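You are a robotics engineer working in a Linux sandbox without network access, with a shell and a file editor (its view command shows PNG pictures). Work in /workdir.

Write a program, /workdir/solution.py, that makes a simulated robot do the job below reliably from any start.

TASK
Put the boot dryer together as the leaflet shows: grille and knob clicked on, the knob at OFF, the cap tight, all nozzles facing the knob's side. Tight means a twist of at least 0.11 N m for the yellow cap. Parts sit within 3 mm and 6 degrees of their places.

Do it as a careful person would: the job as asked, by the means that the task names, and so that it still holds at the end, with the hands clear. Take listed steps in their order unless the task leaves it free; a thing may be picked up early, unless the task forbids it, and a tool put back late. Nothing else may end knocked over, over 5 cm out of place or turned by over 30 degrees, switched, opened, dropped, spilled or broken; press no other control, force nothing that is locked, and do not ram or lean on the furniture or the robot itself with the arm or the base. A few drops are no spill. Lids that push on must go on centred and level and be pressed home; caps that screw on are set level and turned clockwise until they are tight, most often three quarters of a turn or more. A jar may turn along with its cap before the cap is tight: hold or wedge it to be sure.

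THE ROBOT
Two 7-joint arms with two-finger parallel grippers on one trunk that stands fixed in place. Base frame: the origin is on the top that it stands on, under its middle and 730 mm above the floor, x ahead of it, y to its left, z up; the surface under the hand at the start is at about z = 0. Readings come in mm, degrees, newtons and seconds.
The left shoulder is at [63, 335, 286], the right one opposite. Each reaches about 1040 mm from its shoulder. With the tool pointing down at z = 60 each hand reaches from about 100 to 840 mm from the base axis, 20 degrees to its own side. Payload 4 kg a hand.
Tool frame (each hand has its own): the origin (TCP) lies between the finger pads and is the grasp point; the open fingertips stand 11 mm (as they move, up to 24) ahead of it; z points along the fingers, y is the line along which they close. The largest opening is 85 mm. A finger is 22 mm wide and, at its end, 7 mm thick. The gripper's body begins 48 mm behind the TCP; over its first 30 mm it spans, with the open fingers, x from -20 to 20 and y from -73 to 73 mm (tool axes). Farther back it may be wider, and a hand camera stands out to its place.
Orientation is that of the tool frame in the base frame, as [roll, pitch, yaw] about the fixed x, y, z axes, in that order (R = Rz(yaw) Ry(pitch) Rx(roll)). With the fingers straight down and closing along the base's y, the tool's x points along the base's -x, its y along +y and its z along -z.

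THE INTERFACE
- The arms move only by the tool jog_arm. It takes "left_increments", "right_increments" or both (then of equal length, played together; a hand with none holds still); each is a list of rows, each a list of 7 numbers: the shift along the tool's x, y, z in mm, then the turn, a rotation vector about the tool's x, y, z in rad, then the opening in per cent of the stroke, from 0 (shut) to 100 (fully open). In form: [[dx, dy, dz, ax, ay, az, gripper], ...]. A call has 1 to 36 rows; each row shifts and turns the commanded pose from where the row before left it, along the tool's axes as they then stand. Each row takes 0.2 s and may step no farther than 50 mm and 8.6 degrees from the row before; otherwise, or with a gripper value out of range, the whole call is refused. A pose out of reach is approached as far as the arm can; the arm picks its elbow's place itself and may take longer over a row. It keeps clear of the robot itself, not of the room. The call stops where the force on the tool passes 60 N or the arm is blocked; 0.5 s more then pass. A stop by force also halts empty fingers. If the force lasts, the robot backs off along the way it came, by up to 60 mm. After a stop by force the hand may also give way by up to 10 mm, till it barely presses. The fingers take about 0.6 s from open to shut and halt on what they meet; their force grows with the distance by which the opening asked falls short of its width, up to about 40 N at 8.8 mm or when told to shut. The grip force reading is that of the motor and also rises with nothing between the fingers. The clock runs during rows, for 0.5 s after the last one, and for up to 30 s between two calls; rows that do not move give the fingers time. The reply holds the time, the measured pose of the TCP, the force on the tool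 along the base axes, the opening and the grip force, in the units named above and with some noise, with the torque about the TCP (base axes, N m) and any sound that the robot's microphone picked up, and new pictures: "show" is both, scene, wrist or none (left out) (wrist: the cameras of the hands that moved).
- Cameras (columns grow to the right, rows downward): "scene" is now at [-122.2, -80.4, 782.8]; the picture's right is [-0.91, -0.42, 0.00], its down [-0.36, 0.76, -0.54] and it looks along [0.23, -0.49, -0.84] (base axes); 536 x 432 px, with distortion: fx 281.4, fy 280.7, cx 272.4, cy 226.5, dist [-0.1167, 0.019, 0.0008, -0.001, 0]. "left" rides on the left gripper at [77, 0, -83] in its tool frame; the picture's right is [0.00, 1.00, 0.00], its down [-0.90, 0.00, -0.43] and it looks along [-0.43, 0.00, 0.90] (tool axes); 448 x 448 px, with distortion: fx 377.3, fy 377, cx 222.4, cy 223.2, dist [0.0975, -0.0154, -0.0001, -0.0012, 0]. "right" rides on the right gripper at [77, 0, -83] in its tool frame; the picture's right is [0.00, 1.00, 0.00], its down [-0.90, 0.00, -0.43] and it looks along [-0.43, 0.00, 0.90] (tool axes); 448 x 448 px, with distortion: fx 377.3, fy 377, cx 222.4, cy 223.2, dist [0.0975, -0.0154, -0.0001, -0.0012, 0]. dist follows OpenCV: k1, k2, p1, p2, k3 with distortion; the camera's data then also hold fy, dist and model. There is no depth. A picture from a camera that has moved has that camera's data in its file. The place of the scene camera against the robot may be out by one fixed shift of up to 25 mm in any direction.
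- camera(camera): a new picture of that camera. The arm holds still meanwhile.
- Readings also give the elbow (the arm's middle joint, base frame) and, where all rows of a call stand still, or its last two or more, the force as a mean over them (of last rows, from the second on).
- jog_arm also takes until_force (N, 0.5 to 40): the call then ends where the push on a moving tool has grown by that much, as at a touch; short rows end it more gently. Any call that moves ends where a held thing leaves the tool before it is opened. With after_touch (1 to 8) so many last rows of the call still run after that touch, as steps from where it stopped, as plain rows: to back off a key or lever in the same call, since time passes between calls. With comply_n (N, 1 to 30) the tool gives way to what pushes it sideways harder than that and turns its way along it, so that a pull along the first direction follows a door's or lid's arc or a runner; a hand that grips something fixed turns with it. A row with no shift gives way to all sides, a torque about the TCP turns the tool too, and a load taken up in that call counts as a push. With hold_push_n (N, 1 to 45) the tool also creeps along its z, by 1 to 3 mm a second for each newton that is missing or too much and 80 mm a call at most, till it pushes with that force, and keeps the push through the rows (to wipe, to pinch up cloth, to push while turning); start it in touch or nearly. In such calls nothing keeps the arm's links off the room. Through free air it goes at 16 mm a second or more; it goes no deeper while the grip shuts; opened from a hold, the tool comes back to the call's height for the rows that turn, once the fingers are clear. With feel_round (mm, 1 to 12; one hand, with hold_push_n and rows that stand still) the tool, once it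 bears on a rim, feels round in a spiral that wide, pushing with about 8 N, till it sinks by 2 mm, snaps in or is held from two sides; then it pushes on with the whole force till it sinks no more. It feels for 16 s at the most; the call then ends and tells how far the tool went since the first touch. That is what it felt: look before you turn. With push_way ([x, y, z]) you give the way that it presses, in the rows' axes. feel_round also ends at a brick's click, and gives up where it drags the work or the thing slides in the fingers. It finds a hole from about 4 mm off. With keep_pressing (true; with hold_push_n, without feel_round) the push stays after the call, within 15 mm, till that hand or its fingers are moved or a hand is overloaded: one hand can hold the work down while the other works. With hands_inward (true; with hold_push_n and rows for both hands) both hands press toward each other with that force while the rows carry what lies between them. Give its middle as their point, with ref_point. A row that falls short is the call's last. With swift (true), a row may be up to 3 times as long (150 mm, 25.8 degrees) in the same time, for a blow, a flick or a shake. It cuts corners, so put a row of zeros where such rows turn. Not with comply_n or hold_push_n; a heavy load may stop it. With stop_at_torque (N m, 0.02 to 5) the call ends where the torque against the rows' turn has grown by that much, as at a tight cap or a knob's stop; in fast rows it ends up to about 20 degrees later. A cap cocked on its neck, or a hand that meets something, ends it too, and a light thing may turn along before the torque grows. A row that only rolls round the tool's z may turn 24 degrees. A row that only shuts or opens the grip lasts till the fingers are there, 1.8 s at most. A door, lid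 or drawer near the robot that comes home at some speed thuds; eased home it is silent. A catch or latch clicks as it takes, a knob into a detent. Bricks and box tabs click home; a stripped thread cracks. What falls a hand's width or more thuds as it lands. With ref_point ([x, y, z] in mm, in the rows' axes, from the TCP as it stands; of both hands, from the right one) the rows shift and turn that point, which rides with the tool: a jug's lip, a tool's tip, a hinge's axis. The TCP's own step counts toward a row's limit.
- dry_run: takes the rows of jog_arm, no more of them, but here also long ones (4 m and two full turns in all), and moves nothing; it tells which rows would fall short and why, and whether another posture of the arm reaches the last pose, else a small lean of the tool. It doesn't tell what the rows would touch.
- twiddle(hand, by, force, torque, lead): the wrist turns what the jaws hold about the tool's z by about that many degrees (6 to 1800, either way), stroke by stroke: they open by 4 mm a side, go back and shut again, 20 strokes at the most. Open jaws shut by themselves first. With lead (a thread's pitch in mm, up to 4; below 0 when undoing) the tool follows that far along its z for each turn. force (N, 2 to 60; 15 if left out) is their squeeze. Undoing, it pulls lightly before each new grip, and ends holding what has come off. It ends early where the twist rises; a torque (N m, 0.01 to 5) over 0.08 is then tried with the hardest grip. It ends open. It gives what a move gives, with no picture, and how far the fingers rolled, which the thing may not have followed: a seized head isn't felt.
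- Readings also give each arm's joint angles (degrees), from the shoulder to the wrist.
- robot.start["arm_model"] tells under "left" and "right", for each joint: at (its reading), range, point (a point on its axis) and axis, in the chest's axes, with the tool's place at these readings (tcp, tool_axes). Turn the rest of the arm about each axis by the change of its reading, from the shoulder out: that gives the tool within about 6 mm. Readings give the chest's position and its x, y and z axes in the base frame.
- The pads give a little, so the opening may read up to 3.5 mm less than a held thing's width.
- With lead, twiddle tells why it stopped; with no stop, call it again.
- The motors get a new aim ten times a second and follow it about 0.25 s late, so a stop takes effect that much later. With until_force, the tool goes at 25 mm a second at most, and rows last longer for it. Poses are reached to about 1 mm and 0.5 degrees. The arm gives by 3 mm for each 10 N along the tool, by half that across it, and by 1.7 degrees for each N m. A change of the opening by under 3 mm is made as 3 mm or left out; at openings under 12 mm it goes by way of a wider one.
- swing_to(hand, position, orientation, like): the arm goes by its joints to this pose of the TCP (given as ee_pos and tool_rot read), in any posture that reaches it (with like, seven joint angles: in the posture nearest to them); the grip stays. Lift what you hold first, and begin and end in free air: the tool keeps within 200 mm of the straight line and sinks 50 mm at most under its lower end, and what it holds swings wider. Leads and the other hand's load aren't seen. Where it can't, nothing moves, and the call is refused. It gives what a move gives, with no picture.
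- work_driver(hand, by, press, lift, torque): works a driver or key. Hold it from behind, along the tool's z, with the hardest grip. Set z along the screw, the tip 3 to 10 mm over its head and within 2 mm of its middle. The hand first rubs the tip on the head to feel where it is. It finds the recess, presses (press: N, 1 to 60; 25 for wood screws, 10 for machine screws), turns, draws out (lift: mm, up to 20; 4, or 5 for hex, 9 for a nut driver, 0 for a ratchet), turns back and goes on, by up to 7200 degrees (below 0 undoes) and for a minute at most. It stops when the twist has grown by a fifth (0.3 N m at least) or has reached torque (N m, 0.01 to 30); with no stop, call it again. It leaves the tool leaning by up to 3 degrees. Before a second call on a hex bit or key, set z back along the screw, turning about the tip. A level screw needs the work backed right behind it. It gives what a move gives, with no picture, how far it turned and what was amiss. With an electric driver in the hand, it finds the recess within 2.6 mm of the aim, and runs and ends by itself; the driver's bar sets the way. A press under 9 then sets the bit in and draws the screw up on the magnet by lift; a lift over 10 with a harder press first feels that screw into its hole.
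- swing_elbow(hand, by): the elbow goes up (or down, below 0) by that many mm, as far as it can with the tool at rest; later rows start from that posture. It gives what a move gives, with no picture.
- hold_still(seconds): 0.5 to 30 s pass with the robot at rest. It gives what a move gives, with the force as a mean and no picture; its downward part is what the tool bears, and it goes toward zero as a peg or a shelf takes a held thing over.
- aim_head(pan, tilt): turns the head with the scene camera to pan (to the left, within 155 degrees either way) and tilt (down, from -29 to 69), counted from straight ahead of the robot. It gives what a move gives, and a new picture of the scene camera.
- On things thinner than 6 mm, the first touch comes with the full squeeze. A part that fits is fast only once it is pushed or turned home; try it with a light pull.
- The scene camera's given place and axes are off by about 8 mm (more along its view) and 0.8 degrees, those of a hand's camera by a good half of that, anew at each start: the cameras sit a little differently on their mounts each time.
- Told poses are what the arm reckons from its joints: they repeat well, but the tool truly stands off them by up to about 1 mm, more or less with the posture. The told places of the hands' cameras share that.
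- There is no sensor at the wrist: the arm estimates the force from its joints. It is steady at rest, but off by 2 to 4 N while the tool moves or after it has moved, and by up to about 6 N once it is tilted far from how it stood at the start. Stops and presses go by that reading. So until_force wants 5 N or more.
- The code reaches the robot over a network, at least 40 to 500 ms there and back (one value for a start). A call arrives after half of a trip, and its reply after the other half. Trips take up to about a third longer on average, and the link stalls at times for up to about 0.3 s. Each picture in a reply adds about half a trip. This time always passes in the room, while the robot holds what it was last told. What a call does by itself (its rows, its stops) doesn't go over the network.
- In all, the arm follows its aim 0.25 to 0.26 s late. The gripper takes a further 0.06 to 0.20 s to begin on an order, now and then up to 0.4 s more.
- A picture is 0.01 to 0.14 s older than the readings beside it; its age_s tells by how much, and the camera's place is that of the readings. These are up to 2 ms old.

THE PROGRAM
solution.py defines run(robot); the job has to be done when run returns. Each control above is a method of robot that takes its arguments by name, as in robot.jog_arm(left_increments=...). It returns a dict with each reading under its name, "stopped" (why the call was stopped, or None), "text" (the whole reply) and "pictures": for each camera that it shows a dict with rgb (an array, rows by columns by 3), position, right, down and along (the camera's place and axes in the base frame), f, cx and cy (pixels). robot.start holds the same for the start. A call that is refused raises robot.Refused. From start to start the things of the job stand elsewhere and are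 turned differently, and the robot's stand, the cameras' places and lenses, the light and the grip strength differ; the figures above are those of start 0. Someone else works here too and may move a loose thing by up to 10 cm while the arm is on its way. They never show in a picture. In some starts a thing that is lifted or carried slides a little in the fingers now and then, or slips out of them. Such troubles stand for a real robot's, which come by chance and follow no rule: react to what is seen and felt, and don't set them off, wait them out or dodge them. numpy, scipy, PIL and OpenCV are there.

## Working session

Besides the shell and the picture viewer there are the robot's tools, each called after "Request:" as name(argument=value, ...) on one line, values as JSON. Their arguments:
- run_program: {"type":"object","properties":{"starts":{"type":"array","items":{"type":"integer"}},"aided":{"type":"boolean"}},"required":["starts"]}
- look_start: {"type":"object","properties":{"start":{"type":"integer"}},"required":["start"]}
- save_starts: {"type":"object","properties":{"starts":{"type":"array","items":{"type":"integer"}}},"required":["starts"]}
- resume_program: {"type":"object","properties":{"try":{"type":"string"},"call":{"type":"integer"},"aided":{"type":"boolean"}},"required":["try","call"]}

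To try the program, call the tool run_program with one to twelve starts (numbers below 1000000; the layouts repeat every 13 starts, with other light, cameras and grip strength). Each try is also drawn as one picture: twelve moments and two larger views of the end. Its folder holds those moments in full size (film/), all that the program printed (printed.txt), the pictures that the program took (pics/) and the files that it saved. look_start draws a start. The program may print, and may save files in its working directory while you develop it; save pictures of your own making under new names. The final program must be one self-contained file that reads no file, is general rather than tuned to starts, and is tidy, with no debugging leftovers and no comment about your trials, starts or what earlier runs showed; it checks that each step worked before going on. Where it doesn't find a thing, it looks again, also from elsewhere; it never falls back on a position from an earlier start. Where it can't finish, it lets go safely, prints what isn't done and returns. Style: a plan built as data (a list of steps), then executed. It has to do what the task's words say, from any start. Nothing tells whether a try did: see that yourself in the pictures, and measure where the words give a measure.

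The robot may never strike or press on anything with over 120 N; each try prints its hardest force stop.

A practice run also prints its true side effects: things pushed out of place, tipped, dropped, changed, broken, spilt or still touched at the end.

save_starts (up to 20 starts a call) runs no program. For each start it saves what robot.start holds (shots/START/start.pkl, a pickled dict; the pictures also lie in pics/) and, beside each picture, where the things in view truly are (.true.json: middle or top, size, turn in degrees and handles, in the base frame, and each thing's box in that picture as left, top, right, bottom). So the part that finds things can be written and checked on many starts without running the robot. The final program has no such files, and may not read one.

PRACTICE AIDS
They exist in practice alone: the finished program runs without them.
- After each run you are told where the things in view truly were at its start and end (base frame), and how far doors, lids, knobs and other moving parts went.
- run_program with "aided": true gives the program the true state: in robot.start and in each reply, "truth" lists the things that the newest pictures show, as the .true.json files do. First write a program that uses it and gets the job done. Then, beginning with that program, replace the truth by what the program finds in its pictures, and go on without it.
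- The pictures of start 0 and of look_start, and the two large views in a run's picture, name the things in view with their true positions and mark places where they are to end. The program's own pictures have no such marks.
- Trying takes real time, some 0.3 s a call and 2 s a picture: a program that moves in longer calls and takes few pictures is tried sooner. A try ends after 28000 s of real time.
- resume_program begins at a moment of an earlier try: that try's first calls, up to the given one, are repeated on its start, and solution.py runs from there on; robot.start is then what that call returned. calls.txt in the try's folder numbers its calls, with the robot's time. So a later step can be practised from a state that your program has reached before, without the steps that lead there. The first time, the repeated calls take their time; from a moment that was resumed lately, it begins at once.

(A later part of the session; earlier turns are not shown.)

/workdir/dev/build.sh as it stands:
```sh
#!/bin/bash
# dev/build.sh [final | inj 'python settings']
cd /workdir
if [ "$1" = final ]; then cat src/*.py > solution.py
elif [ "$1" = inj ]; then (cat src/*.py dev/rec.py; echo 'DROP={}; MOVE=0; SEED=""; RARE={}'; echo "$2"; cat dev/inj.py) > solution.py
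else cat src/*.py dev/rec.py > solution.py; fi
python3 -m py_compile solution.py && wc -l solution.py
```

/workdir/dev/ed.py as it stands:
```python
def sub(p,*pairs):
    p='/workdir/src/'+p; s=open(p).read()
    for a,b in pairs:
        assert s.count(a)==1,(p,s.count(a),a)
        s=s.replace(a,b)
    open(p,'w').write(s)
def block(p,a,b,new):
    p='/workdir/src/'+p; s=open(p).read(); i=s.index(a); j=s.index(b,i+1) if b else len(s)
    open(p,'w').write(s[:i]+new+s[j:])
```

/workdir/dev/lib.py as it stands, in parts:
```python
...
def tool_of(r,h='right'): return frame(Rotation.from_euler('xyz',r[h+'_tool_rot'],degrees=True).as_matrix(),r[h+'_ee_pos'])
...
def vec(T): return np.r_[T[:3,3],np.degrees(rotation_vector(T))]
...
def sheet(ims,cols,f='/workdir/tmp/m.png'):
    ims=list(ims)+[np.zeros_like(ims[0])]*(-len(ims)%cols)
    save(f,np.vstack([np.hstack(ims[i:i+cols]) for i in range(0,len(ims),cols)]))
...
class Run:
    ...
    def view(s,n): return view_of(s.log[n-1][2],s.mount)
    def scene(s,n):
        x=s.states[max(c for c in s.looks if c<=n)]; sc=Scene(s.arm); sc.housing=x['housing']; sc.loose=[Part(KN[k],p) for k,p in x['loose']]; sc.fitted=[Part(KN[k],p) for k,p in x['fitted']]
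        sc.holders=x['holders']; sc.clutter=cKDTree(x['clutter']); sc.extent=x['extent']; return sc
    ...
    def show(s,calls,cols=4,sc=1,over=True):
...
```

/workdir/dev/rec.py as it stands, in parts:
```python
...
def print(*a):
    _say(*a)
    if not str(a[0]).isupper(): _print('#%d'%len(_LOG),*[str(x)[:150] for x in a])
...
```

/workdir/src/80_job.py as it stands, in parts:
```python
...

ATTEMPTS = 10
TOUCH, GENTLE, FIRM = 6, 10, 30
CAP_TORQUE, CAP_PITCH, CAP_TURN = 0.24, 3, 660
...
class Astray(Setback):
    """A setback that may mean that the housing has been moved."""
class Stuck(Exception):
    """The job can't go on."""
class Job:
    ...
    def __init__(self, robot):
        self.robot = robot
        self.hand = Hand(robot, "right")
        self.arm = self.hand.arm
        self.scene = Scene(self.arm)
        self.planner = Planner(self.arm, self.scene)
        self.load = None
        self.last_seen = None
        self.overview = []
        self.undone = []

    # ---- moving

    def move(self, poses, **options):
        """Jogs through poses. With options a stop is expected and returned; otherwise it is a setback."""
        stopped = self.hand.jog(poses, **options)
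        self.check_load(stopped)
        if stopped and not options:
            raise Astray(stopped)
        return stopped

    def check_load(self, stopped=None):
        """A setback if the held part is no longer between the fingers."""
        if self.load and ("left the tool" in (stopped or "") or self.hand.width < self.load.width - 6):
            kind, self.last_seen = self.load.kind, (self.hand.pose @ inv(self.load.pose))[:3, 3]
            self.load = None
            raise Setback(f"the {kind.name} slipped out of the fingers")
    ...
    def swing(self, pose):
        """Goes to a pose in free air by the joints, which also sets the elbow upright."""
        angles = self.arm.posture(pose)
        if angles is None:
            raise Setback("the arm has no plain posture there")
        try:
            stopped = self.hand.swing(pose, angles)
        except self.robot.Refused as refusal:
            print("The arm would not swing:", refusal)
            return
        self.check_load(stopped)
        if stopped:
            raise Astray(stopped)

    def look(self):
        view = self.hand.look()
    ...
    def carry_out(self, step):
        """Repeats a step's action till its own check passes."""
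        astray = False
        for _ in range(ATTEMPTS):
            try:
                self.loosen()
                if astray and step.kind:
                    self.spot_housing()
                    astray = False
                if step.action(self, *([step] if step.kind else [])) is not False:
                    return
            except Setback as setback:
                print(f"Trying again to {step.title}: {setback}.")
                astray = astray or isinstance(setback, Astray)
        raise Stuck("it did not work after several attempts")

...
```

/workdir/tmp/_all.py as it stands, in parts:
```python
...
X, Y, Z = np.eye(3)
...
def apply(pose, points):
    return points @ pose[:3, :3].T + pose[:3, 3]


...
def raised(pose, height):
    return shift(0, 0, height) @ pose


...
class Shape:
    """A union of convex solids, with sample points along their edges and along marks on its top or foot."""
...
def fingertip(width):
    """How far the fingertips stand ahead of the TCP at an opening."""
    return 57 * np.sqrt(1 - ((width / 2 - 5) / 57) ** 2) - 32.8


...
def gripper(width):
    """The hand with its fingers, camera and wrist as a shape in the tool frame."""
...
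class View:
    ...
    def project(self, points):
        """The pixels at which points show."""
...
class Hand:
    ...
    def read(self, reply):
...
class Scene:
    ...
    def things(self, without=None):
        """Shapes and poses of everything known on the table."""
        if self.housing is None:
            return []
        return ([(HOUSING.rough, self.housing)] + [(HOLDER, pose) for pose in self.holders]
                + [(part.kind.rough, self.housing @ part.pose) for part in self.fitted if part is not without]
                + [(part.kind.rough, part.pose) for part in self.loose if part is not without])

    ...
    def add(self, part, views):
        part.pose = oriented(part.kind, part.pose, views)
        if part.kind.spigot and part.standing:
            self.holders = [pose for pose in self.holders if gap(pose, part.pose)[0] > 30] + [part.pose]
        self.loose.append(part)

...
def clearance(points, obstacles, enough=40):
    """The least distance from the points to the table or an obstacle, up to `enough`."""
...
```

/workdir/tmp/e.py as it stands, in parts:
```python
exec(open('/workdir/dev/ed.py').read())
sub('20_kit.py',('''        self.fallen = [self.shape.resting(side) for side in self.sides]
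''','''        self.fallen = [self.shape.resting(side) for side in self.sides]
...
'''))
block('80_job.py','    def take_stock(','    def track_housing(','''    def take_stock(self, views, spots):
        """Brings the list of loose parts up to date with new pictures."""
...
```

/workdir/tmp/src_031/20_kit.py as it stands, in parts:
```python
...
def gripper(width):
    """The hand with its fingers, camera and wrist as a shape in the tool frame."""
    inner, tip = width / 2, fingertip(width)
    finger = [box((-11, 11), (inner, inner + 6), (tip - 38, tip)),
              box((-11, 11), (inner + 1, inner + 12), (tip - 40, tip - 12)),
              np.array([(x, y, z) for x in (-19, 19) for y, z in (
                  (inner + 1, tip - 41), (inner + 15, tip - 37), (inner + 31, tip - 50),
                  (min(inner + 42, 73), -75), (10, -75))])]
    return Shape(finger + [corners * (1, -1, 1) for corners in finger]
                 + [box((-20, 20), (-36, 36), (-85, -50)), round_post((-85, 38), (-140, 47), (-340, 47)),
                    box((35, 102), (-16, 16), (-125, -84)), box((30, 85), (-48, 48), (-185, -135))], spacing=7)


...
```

```bash
cd /workdir && python3 dev/resume.py 029_start2 558 "boot nozzle onto column 4" 196 -437 1
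```

```text
1988 solution.py
```

Request:
resume_program(try="029_start2", call=558)

```text
start 2: the program ran to its end; ended at 1626 s after 164 calls; force stops 10, the hardest at 80 N; side effects: none; picture: runs/037_start2/film.png
truly, at the start (base frame, mm): fan housing middle [213.0, -571.0, 38.0], turned 86.0 degrees; air duct middle [285.0, -939.0, 51.0], turned 107.0 degrees; air duct middle [209.0, -962.0, 51.0], turned 107.0 degrees; air duct middle [264.0, -870.0, 51.0], turned 107.0 degrees; air duct middle [188.0, -893.0, 51.0], turned 107.0 degrees; air duct middle [244.0, -801.0, 51.0], turned 107.0 degrees; air duct middle [167.0, -824.0, 51.0], turned 107.0 degrees; orange boot nozzle middle [227.0, -356.0, 56.0], turned 97.0 degrees; blue shoe nozzle middle [195.0, -291.0, 59.0], turned 97.0 degrees; orange boot nozzle middle [209.0, -221.0, 56.0], turned 97.0 degrees; blue shoe nozzle middle [178.0, -156.0, 59.0], turned 97.0 degrees; white filter middle [377.0, -871.0, 8.0], turned 84.0 degrees; green scent capsule middle [422.0, -453.0, 21.0], turned 102.0 degrees; blue grille middle [378.0, -775.0, 12.0], turned 84.0 degrees; yellow cap middle [332.0, -325.0, 13.0], turned 99.0 degrees; timer knob middle [366.0, -200.0, 9.0], turned 167.0 degrees
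truly, at the end (base frame, mm): fan housing middle [213.0, -571.0, 38.0], turned 86.0 degrees; air duct middle [177.0, -443.0, 160.0], turned 175.0 degrees; air duct middle [158.0, -692.0, 160.0], turned 176.0 degrees; air duct middle [159.0, -692.0, 90.0], turned 86.0 degrees; air duct middle [177.0, -443.0, 90.0], turned 175.0 degrees; air duct middle [172.0, -523.0, 90.0], turned 86.0 degrees; orange boot nozzle middle [181.0, -693.0, 235.0], turned 86.0 degrees; orange boot nozzle middle [182.0, -343.0, 43.0], turned -13.0 degrees; blue shoe nozzle middle [172.0, -523.0, 168.0], turned 86.0 degrees; yellow cap middle [252.0, -559.0, 78.0], turned 51.0 degrees; timer knob middle [258.0, -469.0, 75.0], turned 86.0 degrees; red side board middle [390.0, 70.0, 43.0], turned 90.0 degrees; red side board middle [336.0, 70.0, 43.0], turned 90.0 degrees; nozzle holder middle [191.0, -257.0, 13.0], turned 97.0 degrees; divider middle [282.0, 70.0, 43.0], turned 90.0 degrees
#9 Trying again to plug a boot nozzle onto column 4: stopped in row 11 (right hand): the force on the tool passed its limit at 67 N (the readings are fro
#26 Trying again to plug a boot nozzle onto column 4: stopped in row 11 (right hand): the force on the tool passed its limit at 66 N (the readings are fro
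#43 Trying again to plug a boot nozzle onto column 4: stopped in row 11 (right hand): the force on the tool passed its limit at 63 N (the readings are fro
#60 Trying again to plug a boot nozzle onto column 4: stopped in row 11 (right hand): the force on the tool passed its limit at 63 N (the readings are fro
#77 Trying again to plug a boot nozzle onto column 4: stopped in row 11 (right hand): the force on the tool passed its limit at 66 N (the readings are fro
#94 Trying again to plug a boot nozzle onto column 4: stopped in row 11 (right hand): the force on the tool passed its limit at 67 N (the readings are fro
#111 Trying again to plug a boot nozzle onto column 4: stopped in row 11 (right hand): the force on the tool passed its limit at 80 N (the readings are fro
#128 Trying again to plug a boot nozzle onto column 4: stopped in row 11 (right hand): the force on the tool passed its limit at 66 N (the readings are fro
#145 Trying again to plug a boot nozzle onto column 4: stopped in row 11 (right hand): the force on the tool passed its limit at 63 N (the readings are fro
#162 Trying again to plug a boot nozzle onto column 4: stopped in row 11 (right hand): the force on the tool passed its limit at 64 N (the readings are fro
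#162 Could not plug a boot nozzle onto column 4: it did not work after several attempts.
#164 Not done: plug a boot nozzle onto column 4.
cpu 66 MB 181
```

```bash
cd /workdir && cat runs/037_start2/printed.txt | cut -c1-600 | head -3; sed -n 555,575p runs/037_start2/calls.txt | cut -c1-250; cat > tmp/t.py <<'E'
exec(open('/workdir/dev/lib.py').read())
R=Run('037_start2')
for i,(n,k,r) in enumerate(R.log[:12]):
    print(i+1,n,{a:(len(b) if isinstance(b,list) else b) for a,b in k.items()},r.get('right_ee_pos'),r.get('right_tool_rot'),r.get('right_ft_force'),r.get('right_wrist_torque'),r.get('right_gripper_width'),r.get('right_joint angles'),r.get('right_elbow'))
print(R.log[8][2]['text'])
print(np.array(R.log[8][1]['right_increments']))
print(R.looks[:10])
R.show(R.looks[:8],4)
E
python3 tmp/t.py
```

```text
#9 Trying again to plug a boot nozzle onto column 4: stopped in row 11 (right hand): the force on the tool passed its limit at 67 N (the readings are fro
#26 Trying again to plug a boot nozzle onto column 4: stopped in row 11 (right hand): the force on the tool passed its limit at 66 N (the readings are fro
#43 Trying again to plug a boot nozzle onto column 4: stopped in row 11 (right hand): the force on the tool passed its limit at 63 N (the readings are fro
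555 1191.6 s jog_arm
556 1195.6 s jog_arm
557 1197.2 s jog_arm
558 1198.8 s jog_arm
559 1200.5 s jog_arm
560 1206.0 s jog_arm
561 1207.0 s jog_arm
562 1210.6 s jog_arm
563 1211.6 s jog_arm
564 1215.0 s jog_arm
565 1216.0 s jog_arm
566 1224.8 s jog_arm
567 1228.0 s jog_arm
568 1230.3 s jog_arm
569 1235.4 s jog_arm
570 1236.3 s jog_arm
571 1238.8 s jog_arm
572 1239.7 s jog_arm
573 1242.1 s jog_arm
574 1243.0 s jog_arm
575 1245.4 s jog_arm
1 jog_arm {'right_increments': 2} [195.9, -436.9, 328.3] [-180.0, 19.6, -3.3] [0.3, 2.5, -1.0] [-0.15, 0.08, 0.11] 84.7 [-9.1, -5.8, 14.8, 111.3, 8.2, 92.8, 19.3] [18.9, -328.9, 704.9]
2 jog_arm {'right_increments': 22} [206.3, -429.8, 254.1] [-179.7, -20.0, -140.3] [0.1, 2.0, 0.7] [-0.43, -0.35, 0.18] 84.7 [-13.3, -5.6, -4.7, 126.1, 15.2, 73.4, -137.7] [18.3, -326.0, 705.0]
3 jog_arm {'right_increments': 1, 'show': 'wrist'} [206.3, -429.8, 254.1] [-179.7, -20.0, -140.3] [0.1, 1.9, 0.7] [-0.41, -0.34, 0.18] 84.7 [-13.3, -5.6, -4.7, 126.1, 15.2, 73.5, -137.6] [18.3, -326.0, 705.0]
4 jog_arm {'right_increments': 12} [244.3, -570.9, 286.7] [-180.0, 10.1, -70.0] [-0.5, 1.7, -0.6] [-0.3, -0.23, 0.06] 84.7 [-51.6, 8.3, 4.5, 102.4, -3.1, 79.2, -13.1] [94.0, -381.0, 702.1]
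5 jog_arm {'right_increments': 1, 'show': 'wrist'} [244.4, -570.9, 286.6] [-180.0, 10.1, -70.1] [-0.5, 1.5, -0.8] [-0.27, -0.24, 0.06] 84.7 [-51.5, 8.3, 4.5, 102.4, -3.1, 79.2, -13.2] [94.0, -381.0, 702.1]
6 jog_arm {'right_increments': 12} [241.7, -436.8, 249.6] [-180.0, -4.9, 0.2] [0.0, 0.2, -1.1] [-0.14, -0.14, 0.06] 84.7 [-39.4, -12.8, -3.4, 128.8, -4.2, 60.1, 38.2] [-16.0, -275.0, 696.0]
7 jog_arm {'right_increments': 1, 'show': 'wrist'} [241.8, -437.0, 249.5] [-180.0, -4.9, 0.1] [0.1, 0.4, -1.2] [-0.17, -0.12, 0.05] 84.7 [-39.4, -12.7, -3.4, 128.8, -4.2, 60.1, 38.2] [-15.1, -275.2, 696.0]
8 jog_arm {'right_increments': 2} [241.8, -437.0, 249.4] [-180.0, -4.9, 0.1] [0.0, 0.4, -1.2] [-0.16, -0.14, 0.07] 0.0 [-39.4, -12.7, -3.4, 128.8, -4.2, 60.1, 38.2] [-15.1, -275.2, 696.0]
9 jog_arm {'right_increments': 11} [185.3, -366.7, 168.4] [176.7, 33.8, -31.6] [0.2, 2.4, 2.0] [-0.27, -0.15, 0.11] 0.0 [-31.6, 18.3, -12.0, 128.3, 0.1, 67.5, -11.5] [169.1, -403.1, 685.9]
10 jog_arm {'right_increments': 8} [185.3, -369.4, 346.2] [177.5, 33.8, -31.3] [-0.5, 1.9, -1.6] [-0.06, -0.1, 0.19] 0.0 [-33.2, 1.2, -10.4, 108.1, -2.1, 104.6, -7.7] [63.1, -339.1, 707.0]
11 jog_arm {'right_increments': 21} [280.1, -939.2, 343.5] [-179.9, -19.8, -0.1] [-0.4, 0.3, 0.0] [-0.13, -0.12, 0.16] 0.0 [-80.5, 48.4, -4.6, 29.1, -16.0, 98.0, 74.6] [106.0, -641.0, 565.9]
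12 jog_arm {'right_increments': 1, 'show': 'wrist'} [280.2, -939.2, 343.1] [-179.9, -19.8, -0.2] [-0.4, 0.6, -0.1] [-0.18, -0.13, 0.16] 0.0 [-80.5, 48.4, -4.6, 29.2, -16.0, 97.9, 74.6] [106.0, -641.0, 565.9]
time: 1228.0
left_ee_pos: [469.6, 299.6, 380.5]
left_tool_rot: [180.0, 0.0, 179.9]
left_ft_force: [0.7, -1.2, 1.3]
left_wrist_torque: [0.22, 0.08, -0.15]
left_gripper_width: 85.1
left_grip_force: 0.1
left_joint angles: [-2.3, 13.6, -8.5, 77.5, 2.0, 89.0, 174.0]
left_elbow: [158.0, 339.0, 694.8]
right_ee_pos: [185.3, -366.7, 168.4]
right_tool_rot: [176.7, 33.8, -31.6]
right_ft_force: [0.2, 2.4, 2.0]
right_wrist_torque: [-0.27, -0.15, 0.11]
right_gripper_width: 0.0
right_grip_force: 0.2
right_joint angles: [-31.6, 18.3, -12.0, 128.3, 0.1, 67.5, -11.5]
right_elbow: [169.1, -403.1, 685.9]
right joints allow a turn about the tool's z of: [180.0, -300.0]
chest position: [-0.0, -0.1, 285.6]
chest axes: [[1.0, 0.0, 0.0], [0.0, 1.0, 0.0], [0.0, 0.0, 1.0]]
head pan, tilt: [-55.4, 51.5]
stops so far: 1, the hardest at 67 N
stopped in row 11 (right hand): the force on the tool passed its limit at 67 N (the readings are from after the stop); the commanded pose is now the measured one
[[  0.    -0.     0.     0.    -0.     0.     0.  ]
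 [ -7.4  -12.41   2.97   0.06  -0.08   0.08   0.  ]
 [ -8.88 -10.99   4.3    0.05  -0.09   0.08   0.  ]
 [ -9.8   -9.24   5.6    0.03  -0.1    0.08   0.  ]
 [-10.11  -7.33   6.79   0.02  -0.1    0.08   0.  ]
 [ -9.8   -5.44   7.77   0.    -0.1    0.08   0.  ]
 [ -8.94  -3.73   8.5   -0.01  -0.1    0.09   0.  ]
 [ -5.17  -1.64   6.    -0.02  -0.07   0.06   0.  ]
 [ 19.12   0.    27.31  -0.     0.    -0.     0.  ]
 [ 19.12  -0.    27.31  -0.     0.    -0.     0.  ]
 [ 19.12  -0.    27.31  -0.     0.    -0.     0.  ]]
[3, 5, 7, 12, 14, 16, 18, 20, 22, 29]
```

View /workdir/tmp/m.png

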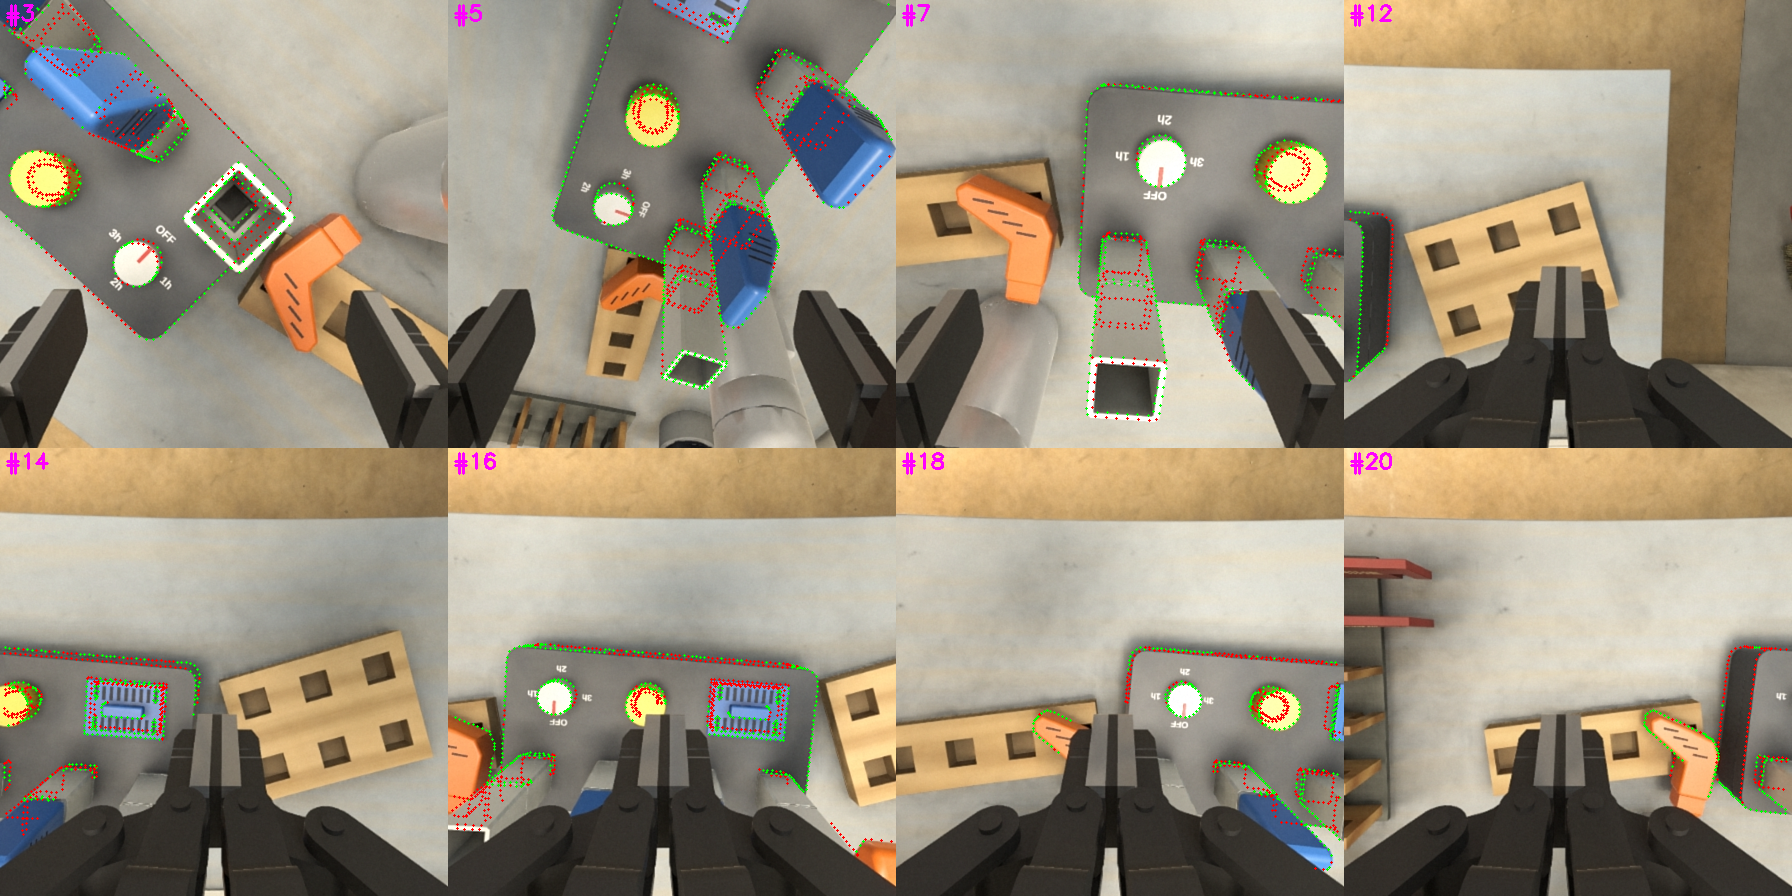

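View /workdir/runs/037_start2/film.png

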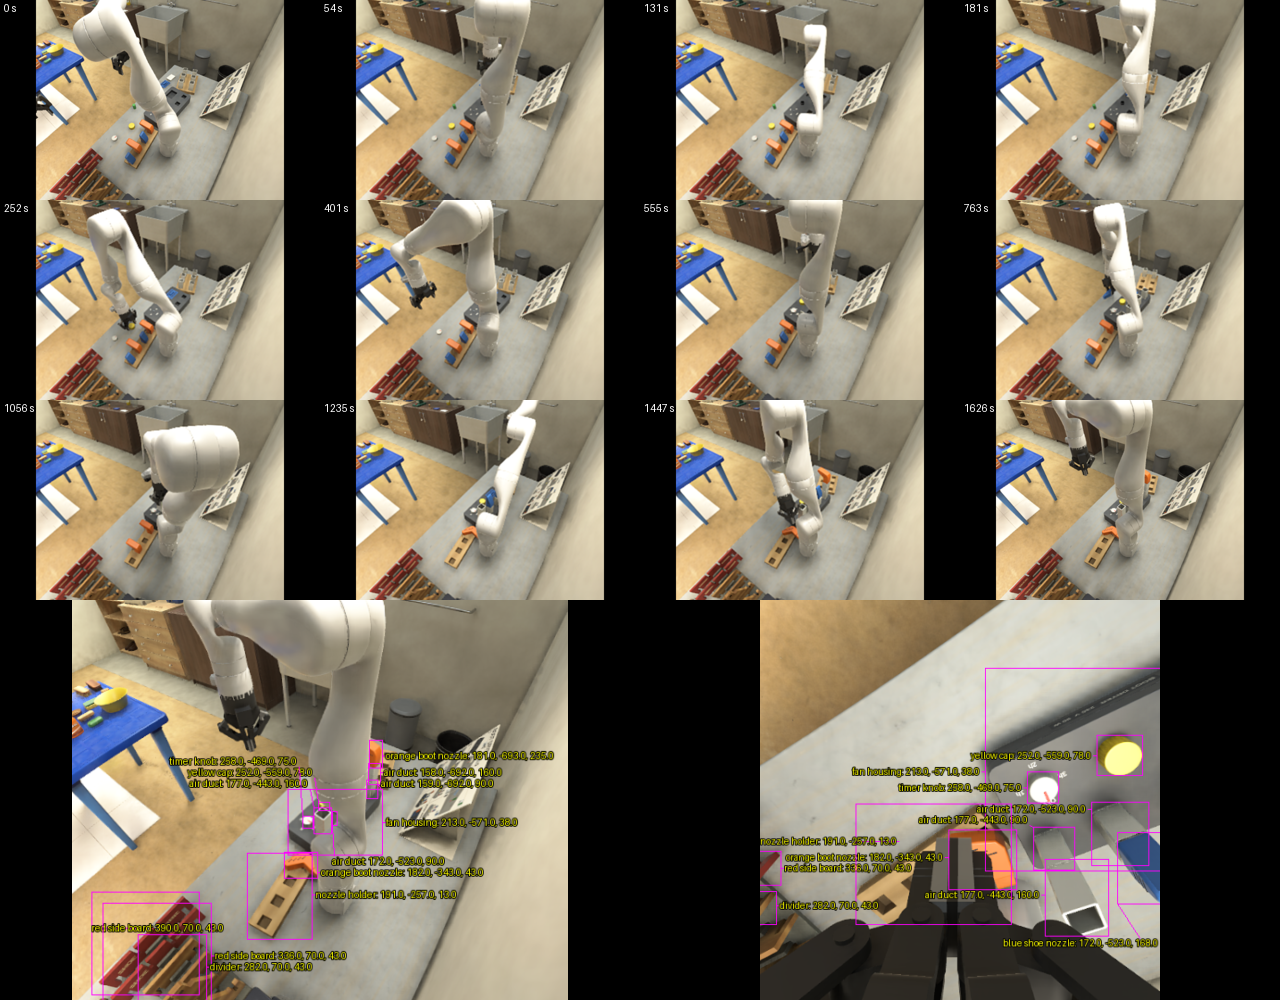

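```bash
cd /workdir && cat > tmp/t.py <<'E'
exec(open('/workdir/dev/lib.py').read())
R=Run('037_start2')
def knuckle(width):
    inner, tip = width / 2, fingertip(width)
    k=np.array([(x,y,z) for x in (-12,12) for y,z in ((inner+15,tip-37),(inner+31,tip-50),(65+inner/5,-58-0.6*inner),(63+inner/5,-70-0.6*inner),(30,-92))])
    return Shape([k,k*(1,-1,1)],spacing=7)
sc=R.scene(7); ob=sc.things()+sc.fixtures
for i,(n,k,r) in enumerate(R.log):
    if 'passed its limit' in (r.get('stopped') or r.get('text') or ''):
        T=tool_of(r); print(i+1,vec(T)[:3],[ (dz,round(clearance(apply(raised(T,dz),gripper(0).skin),ob),1),round(clearance(apply(raised(T,dz),knuckle(0).skin),ob),1)) for dz in (0,-5,-10)])
v=R.view(14); v2=R.view(7); ims=[]
for v,w in ((v,0),(v2,85)):
    im=cv2.resize(v.rgb,None,fx=2,fy=2).copy(); im=np.uint8(255*(im/255.)**0.5)
    for S,c in ((gripper(w),(0,255,0)),(knuckle(w),(255,0,0))):
        P=S.corners[S.corners[:,2]>-78]; P=P[np.abs(P[:,0])<21]
        for q in v.project(apply(v.tool,P)):
            if np.abs(q).max()<2000: cv2.circle(im,(int(q[0]*2),int(q[1]*2)),4,c,-1)
    ims.append(im)
sheet(ims,2)
E
python3 tmp/t.py; ls runs/037_start2/film
```

```text
9 [ 185.3 -366.7  168.4] [(0, np.float64(12.7), np.float64(2.1)), (-5, np.float64(12.7), np.float64(0.6)), (-10, np.float64(11.3), np.float64(-2.2))]
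26 [ 185.7 -365.5  167.2] [(0, np.float64(13.4), np.float64(1.3)), (-5, np.float64(13.4), np.float64(0.3)), (-10, np.float64(10.4), np.float64(-3.3))]
43 [ 185.7 -366.1  168.7] [(0, np.float64(12.8), np.float64(1.9)), (-5, np.float64(12.8), np.float64(0.7)), (-10, np.float64(11.2), np.float64(-2.4))]
60 [ 184.8 -367.   169.3] [(0, np.float64(12.0), np.float64(2.5)), (-5, np.float64(12.0), np.float64(-0.1)), (-10, np.float64(12.0), np.float64(-2.0))]
77 [ 185.7 -367.2  169.3] [(0, np.float64(12.5), np.float64(2.1)), (-5, np.float64(12.5), np.float64(0.5)), (-10, np.float64(11.6), np.float64(-1.5))]
94 [ 184.7 -367.7  169. ] [(0, np.float64(10.6), np.float64(1.1)), (-5, np.float64(10.5), np.float64(-1.6)), (-10, np.float64(10.5), np.float64(-3.4))]
111 [ 185.1 -366.7  166.2] [(0, np.float64(12.1), np.float64(0.7)), (-5, np.float64(12.1), np.float64(0.4)), (-10, np.float64(10.1), np.float64(-3.4))]
128 [ 184.9 -368.6  169.3] [(0, np.float64(10.4), np.float64(0.5)), (-5, np.float64(10.4), np.float64(-1.7)), (-10, np.float64(10.4), np.float64(-2.6))]
145 [ 185.6 -367.1  170.9] [(0, np.float64(12.3), np.float64(2.1)), (-5, np.float64(12.3), np.float64(0.2)), (-10, np.float64(12.3), np.float64(-1.2))]
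162 [ 184.4 -367.   169.9] [(0, np.float64(11.3), np.float64(2.2)), (-5, np.float64(11.3), np.float64(-0.6)), (-10, np.float64(11.3), np.float64(-1.8))]
00_0s.png
01_54s.png
02_131s.png
03_181s.png
04_252s.png
05_401s.png
06_555s.png
07_763s.png
08_1056s.png
09_1235s.png
10_1447s.png
11_1626s.png
```

View /workdir/tmp/m.png

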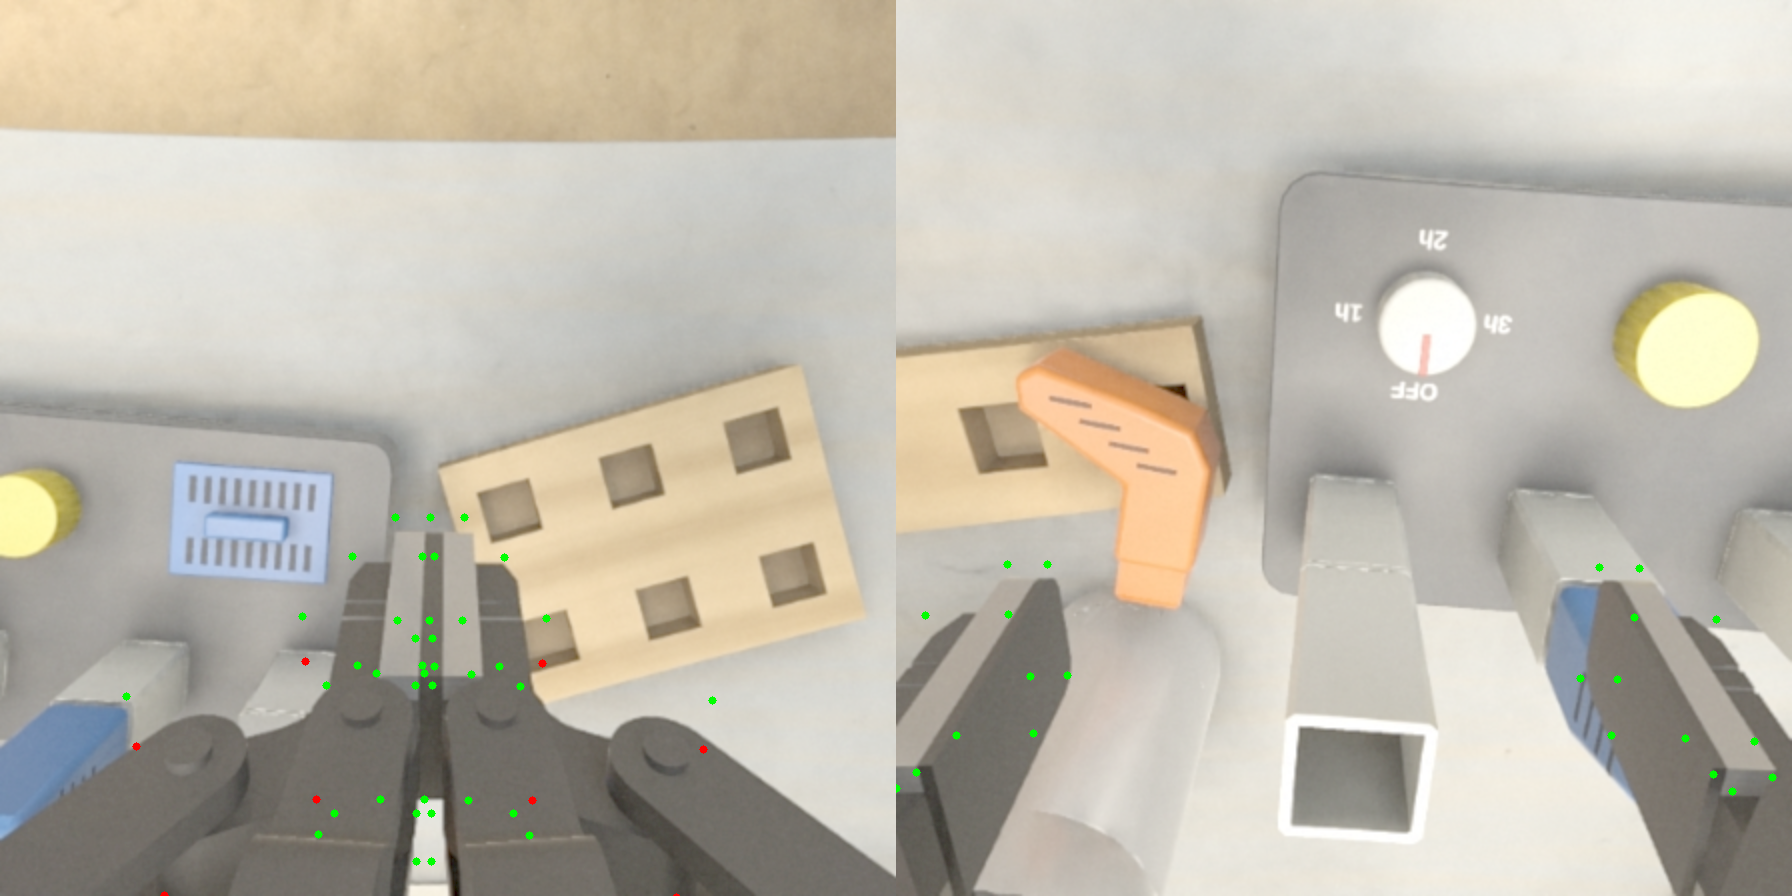

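```bash
cd /workdir && dev/par.sh tmp/p.py | sort -n > tmp/old.txt; cat > tmp/t2.py <<'E'
exec(open('/workdir/dev/ed.py').read())
block('20_kit.py','''              np.array([(x, y, z) for x in (-19, 19) for y, z in (''','''    return Shape(finger''','''              np.array([(x, y, z) for x in (-19, 19) for y, z in (
                  (inner + 1, tip - 41), (inner + 15, tip - 37), (inner + 10, tip - 55), (25, -80), (10, -75))]),
              np.array([(x, y, z) for x in (-12, 12) for y, z in (
                  (inner + 15, tip - 37), (inner + 31, tip - 49), (65 + inner / 5, -58 - 0.6 * inner),
                  (63 + inner / 5, -70 - 0.6 * inner), (30, -92))])]
''')
sub('80_job.py',('''ATTEMPTS = 10
''','''ATTEMPTS, BUMPS = 10, 3
'''),('''        self.undone = []
''','''        self.undone = []
        self.bumps = 0
'''),('''        if stopped and not options:
            raise Astray(stopped)
        return stopped
''','''        if stopped and not options:
            self.bumped(stopped)
        return stopped

    def bumped(self, stopped):
        """A setback for an unexpected stop; the job ends if they keep coming."""
        self.bumps += 1
        raise Astray(stopped) if self.bumps < BUMPS else Stuck("the hand keeps meeting something")
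'''),('''        if stopped:
            raise Astray(stopped)

    def look(self)''','''        if stopped:
            self.bumped(stopped)

    def look(self)'''),('''        astray = False
        for _ in range(ATTEMPTS)''','''        astray, self.bumps = False, 0
        for _ in range(ATTEMPTS)'''))
E
python3 tmp/t2.py; dev/par.sh tmp/p.py | sort -n > tmp/new.txt; python3 - <<'E'
a=open('/workdir/tmp/old.txt').read().splitlines(); b=open('/workdir/tmp/new.txt').read().splitlines()
for x,y in zip(a,b):
    X=x.split('|'); Y=y.split('|'); print(X[0],Y[0],[(p.strip(),q.strip()) for p,q in zip(X[1:],Y[1:]) if p!=q])
E
grep -n "gripper(" src/*.py; cat src/50_arm.py | sed -n 70,130p
```

```text
13 8s   13 8s   [('shoe t20 z86 c0.7 j29 h266 r', 'shoe t30 z85 c1.2 j20 h265 r'), ('shoe t10 z87 c0.4 j44 h266', 'shoe t10 z87 c0.4 j38 h266')]
14 8s   14 8s   [('duct t0 z85 c0.0 j27 h265', 'duct t10 z85 c0.2 j14 h265'), ('boot t20 z84 c0.6 j9 h334', 'boot t20 z84 c0.6 j34 h334 r'), ('boot t0 z85 c0.0 j25 h335 r', 'boot t0 z85 c0.0 j20 h335')]
15 6s   15 6s   []
16 8s   16 8s   []
17 5s   17 5s   []
18 7s   18 7s   [('shoe t20 z86 c0.6 j10 h266', 'shoe t30 z85 c1.1 j5 h265'), ('shoe t20 z86 c0.6 j14 h266', 'shoe t20 z86 c0.6 j39 h266 r')]
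19 6s   19 6s   []
20 6s   20 6s   []
21 6s   21 7s   []
22 6s   22 6s   [('knob t10 z27 c0.1 j16 h148', 'knob t10 z27 c0.1 j22 h148'), ('duct t20 z84 c0.4 j-6 h194 r', 'duct t20 z84 c0.4 j24 h194'), ('duct t0 z85 c0.2 j-4 h195', 'duct t0 z85 c0.2 j23 h195'), ('duct t0 z85 c0.0 j-2 h195', 'duct t0 z85 c0.0 j24 h195'), ('duct t0 z85 c0.0 j-2 h195', 'duct t0 z85 c0.0 j23 h195'), ('shoe t20 z86 c0.6 j32 h266 r', 'shoe t20 z86 c0.6 j12 h266'), ('shoe t10 z87 c0.3 j42 h267', 'shoe t10 z87 c0.3 j52 h267 r')]
23 7s   23 7s   [('knob t20 z31 c0.5 j29 h156', 'knob t20 z31 c0.5 j26 h176')]
24 6s   24 6s   [('knob t10 z32 c0.6 j3 h156', 'knob t20 z31 c0.5 j5 h156'), ('duct t30 z83 c1.0 j-9 h214', 'duct t30 z83 c1.0 j-11 h214'), ('duct t20 z84 c0.5 j18 h195', 'duct t20 z84 c0.5 j16 h195'), ('duct t0 z85 c0.1 j19 h195', 'duct t0 z85 c0.1 j17 h195'), ('duct t0 z85 c0.0 j21 h195', 'duct t0 z85 c0.0 j19 h195')]
25 6s   25 6s   [('knob t10 z27 c0.2 j19 h148', 'knob t10 z27 c0.1 j16 h148'), ('duct t0 z85 c0.0 j19 h195', 'duct t0 z85 c0.0 j18 h195'), ('duct t0 z85 c0.0 j19 h195', 'duct t0 z85 c0.0 j18 h195'), ('shoe t10 z87 c0.3 j20 h267', 'shoe t10 z87 c0.3 j19 h267')]
src/20_kit.py:13:def gripper(width):
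src/20_kit.py:110:        skin = gripper(self.opening).skin
src/30_camera.py:41:        self.cover(gripper(round(self.width)).solids[:6], self.tool)
src/70_planner.py:53:        shut, wide = gripper(round(grasp.width)).skin, gripper(grasp.opening).skin
src/70_planner.py:180:                self.strain(pose) < np.inf and clearance(apply(pose, gripper(0).skin), obstacles) > 2
src/70_planner.py:199:            if cost < np.inf and tool[2, 3] > 150 and clearance(apply(tool, gripper(85).skin), obstacles) >= 40:
src/70_planner.py:216:        skin = gripper(round(hand.width)).skin
    def follow(self, angles, poses):
        """Joint angles along a path of poses, or None where a joint would run out."""
        trail, least = [], min(2.0, self.room(angles) - 0.5)
        for pose in poses:
            angles = self.track(angles, pose)
            if angles is None or self.room(angles) < least:
                return None
            trail.append(angles)
        return trail


class Hand:
    """Sends one hand's moves to the robot and keeps its latest readings."""

    def __init__(self, robot, side):
        self.robot, self.side = robot, side
        self.arm = Arm(robot.start, side)
        self.opening = 85.0
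        self.mount = np.eye(4)
        self.clicked = False
        self.read(robot.start)

    def read(self, reply):
        self.reply = reply
        rotation = Rotation.from_euler("xyz", reply[self.side + "_tool_rot"], degrees=True).as_matrix()
        self.pose = frame(rotation, reply[self.side + "_ee_pos"])
        self.angles = np.array(reply[self.side + "_joint angles"], float)
        self.width = reply[self.side + "_gripper_width"]
        self.clicked |= "snap" in str(reply.get("heard"))
        return reply["stopped"]

    def call(self, control, **arguments):
        return self.read(getattr(self.robot, control)(**arguments))

    def jog(self, poses, **options):
        """Moves through poses, one a row; returns why the robot stopped, or None."""
        steps = [inv(a) @ b for a, b in zip([self.pose] + poses, poses)]
        rows = [[*map(float, step[:3, 3]), *map(float, rotation_vector(step)), float(self.opening / 0.85)]
                for step in steps]
        for first in range(0, len(rows), 36):
            stopped = self.call("jog_arm", **{self.side + "_increments": rows[first:first + 36]}, **options)
            if stopped:
                return stopped
        return None

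    def go(self, pose, step=35, degrees=7, **options):
        return self.jog(between(self.pose, pose, step, degrees), **options)

    def grip(self, opening):
        self.opening = float(np.clip(opening, 0, 85))
        self.jog([self.pose] * 2)

    def swing(self, pose, angles):
        orientation = Rotation.from_matrix(pose[:3, :3]).as_euler("xyz", degrees=True)
        return self.call("swing_to", hand=self.side, position=pose[:3, 3].tolist(),
                         orientation=orientation.tolist(), like=angles.tolist())

    def look(self):
        self.jog([self.pose], show="wrist")
        return View(self.reply["pictures"][self.side], self.pose, self.width, self.mount)
```

```bash
cd /workdir && sed -n 22,75p src/30_camera.py; sed -i 's/\.solids\[:6\], self.tool)/.solids[:8], self.tool)/' src/30_camera.py; cat > tmp/t.py <<'E'
exec(open('/workdir/dev/lib.py').read())
R=Run('036_start8'); R2=Run('037_start2'); R3=Run('026_start5')
ims=[]; seen=set()
for r in (R2,R3):
  for n in r.looks:
    w=round(r.log[n-1][2]['right_gripper_width']/6)
    if w in seen: continue
    seen.add(w); v=r.view(n); im=np.uint8(255*(v.rgb/255.)**0.5); b=v.blind
    if b.shape!=im.shape[:2]: b=cv2.resize(b.astype(np.uint8),im.shape[1::-1])>0
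    edge=cv2.morphologyEx(b.astype(np.uint8),cv2.MORPH_GRADIENT,np.ones((2,2)))>0; im[edge]=(255,0,0); ims.append(im)
sheet(ims[:8],4)
E
python3 tmp/t.py
```

```text
class View:
    """A picture of the hand camera, with the tool's pose and opening at that moment."""

    def __init__(self, picture, tool, width, mount):
        self.lens, self.tool, self.width = picture, tool, width
        self.rgb = picture["rgb"]
        self.size = np.array(self.rgb.shape[1::-1])
        self.image = np.sqrt(self.rgb.astype(np.float32) + 4)
        self.hsv = balanced_hsv(self.rgb).astype(np.float16)
        axes = Rotation.from_matrix(np.c_[picture["right"], picture["down"], picture["along"]]).as_matrix()
        self.told = frame(axes, picture["position"])
        self.maps = {}
        self.remount(mount)

    def remount(self, mount):
        """Applies the camera's measured offset from its told place."""
        self.pose = self.told @ mount
        self.eye = self.pose[:3, 3]
        self.blind = np.pad(np.zeros(self.size[::-1] - 8, bool), 4, constant_values=True)
        self.cover(gripper(round(self.width)).solids[:6], self.tool)

    def cover(self, solids, pose):
        """Marks what lies behind these solids as not seen."""
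        mask = np.zeros(self.blind.shape, np.uint8)
        for corners in solids:
            outline = self.project(apply(pose, corners)).round().astype(np.int32)
            cv2.fillConvexPoly(mask, cv2.convexHull(outline), 1)
        self.blind |= cv2.dilate(mask, np.ones((7, 7), np.uint8)) > 0

    def project(self, points):
        """The pixels at which points show."""
        local = (points - self.eye) @ self.pose[:3, :3]
        depth = np.maximum(local[..., 2], 1)
        x, y = local[..., 0] / depth, local[..., 1] / depth
        k1, k2, p1, p2, k3 = self.lens["dist"]
        r = np.minimum(x * x + y * y, 2)
        gain = 1 + r * (k1 + r * (k2 + r * k3))
        u = self.lens["f"] * (x * gain + 2 * p1 * x * y + p2 * (r + 2 * x * x)) + self.lens["cx"]
        v = self.lens["fy"] * (y * gain + p1 * (r + 2 * y * y) + 2 * p2 * x * y) + self.lens["cy"]
        return np.stack([u, v], -1)

    def cells(self, pixels):
        """Row and column indices of pixels; those outside fall on the blind border."""
        index = np.clip(pixels + 0.5, 0, self.size - 1).astype(int)
        return index[..., 1], index[..., 0]

    def clear(self, points, obstacles=()):
        """Which points are in the picture, and behind neither the fingers nor an obstacle."""
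        seen = ~self.blind[self.cells(self.project(points))]
        rays = (points - self.eye) / norm(points - self.eye, axis=1, keepdims=True)
        for shape, pose in obstacles:
            middle = apply(pose, shape.centre) - self.eye
            near = seen & (middle @ middle - (rays @ middle) ** 2 < (shape.radius + 2) ** 2)
            if near.any():
```

View /workdir/tmp/m.png

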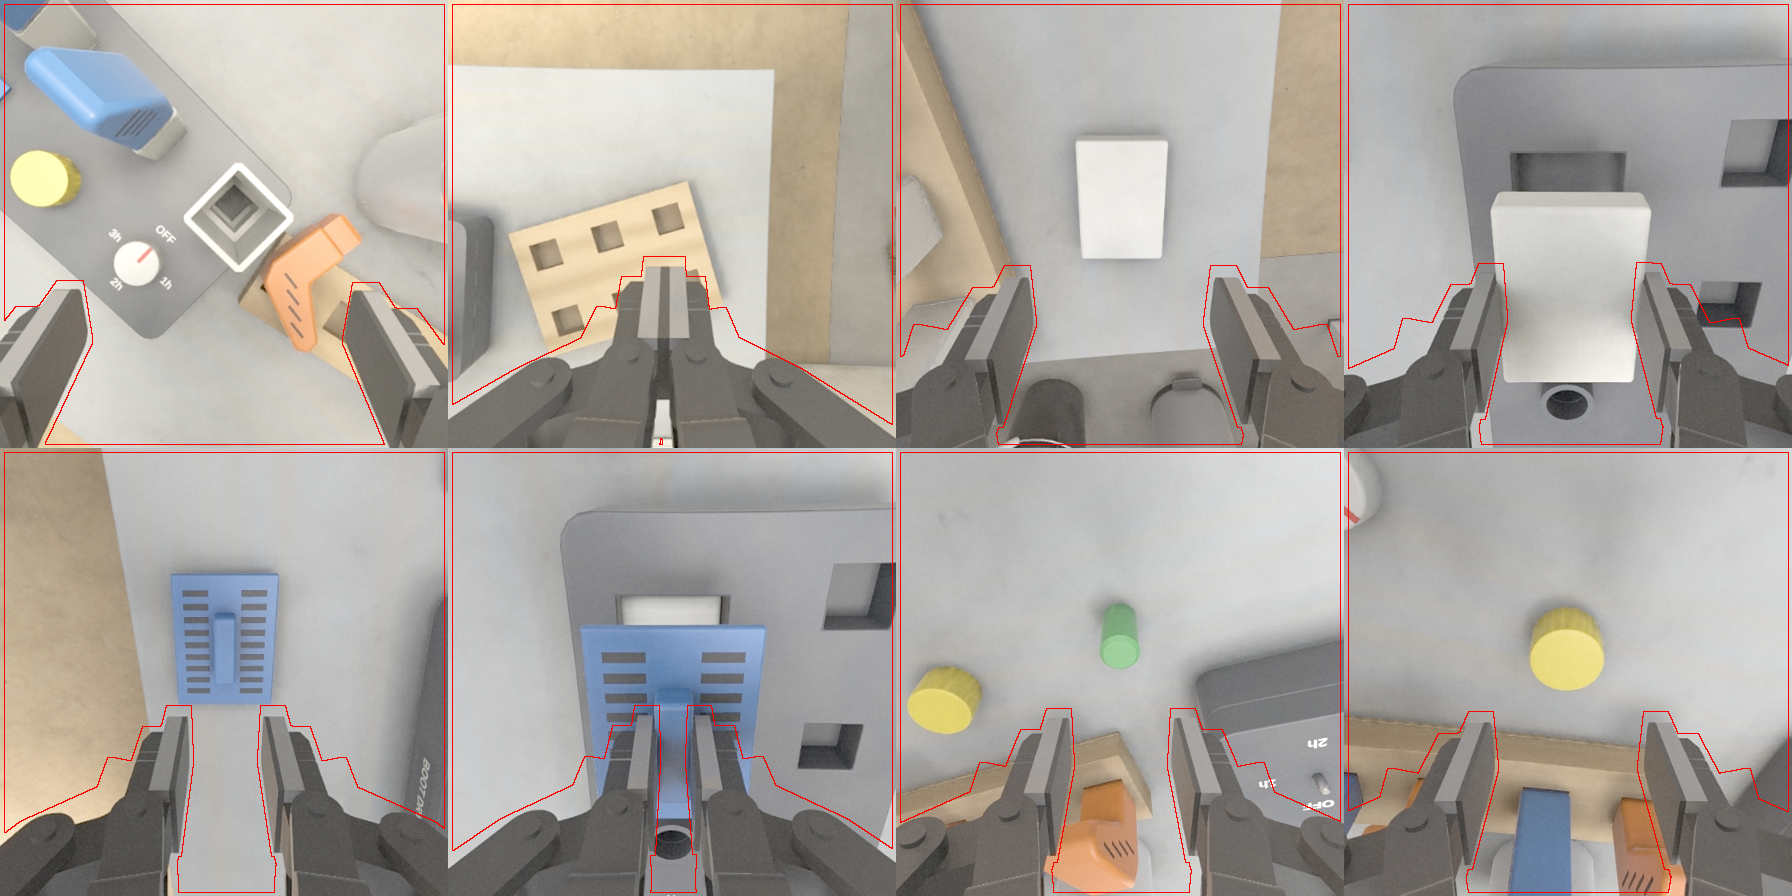

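```bash
cd /workdir; python3 dev/resume.py 029_start2 558 "boot nozzle onto column 4" 196 -437 1
```

```text
1996 solution.py
```

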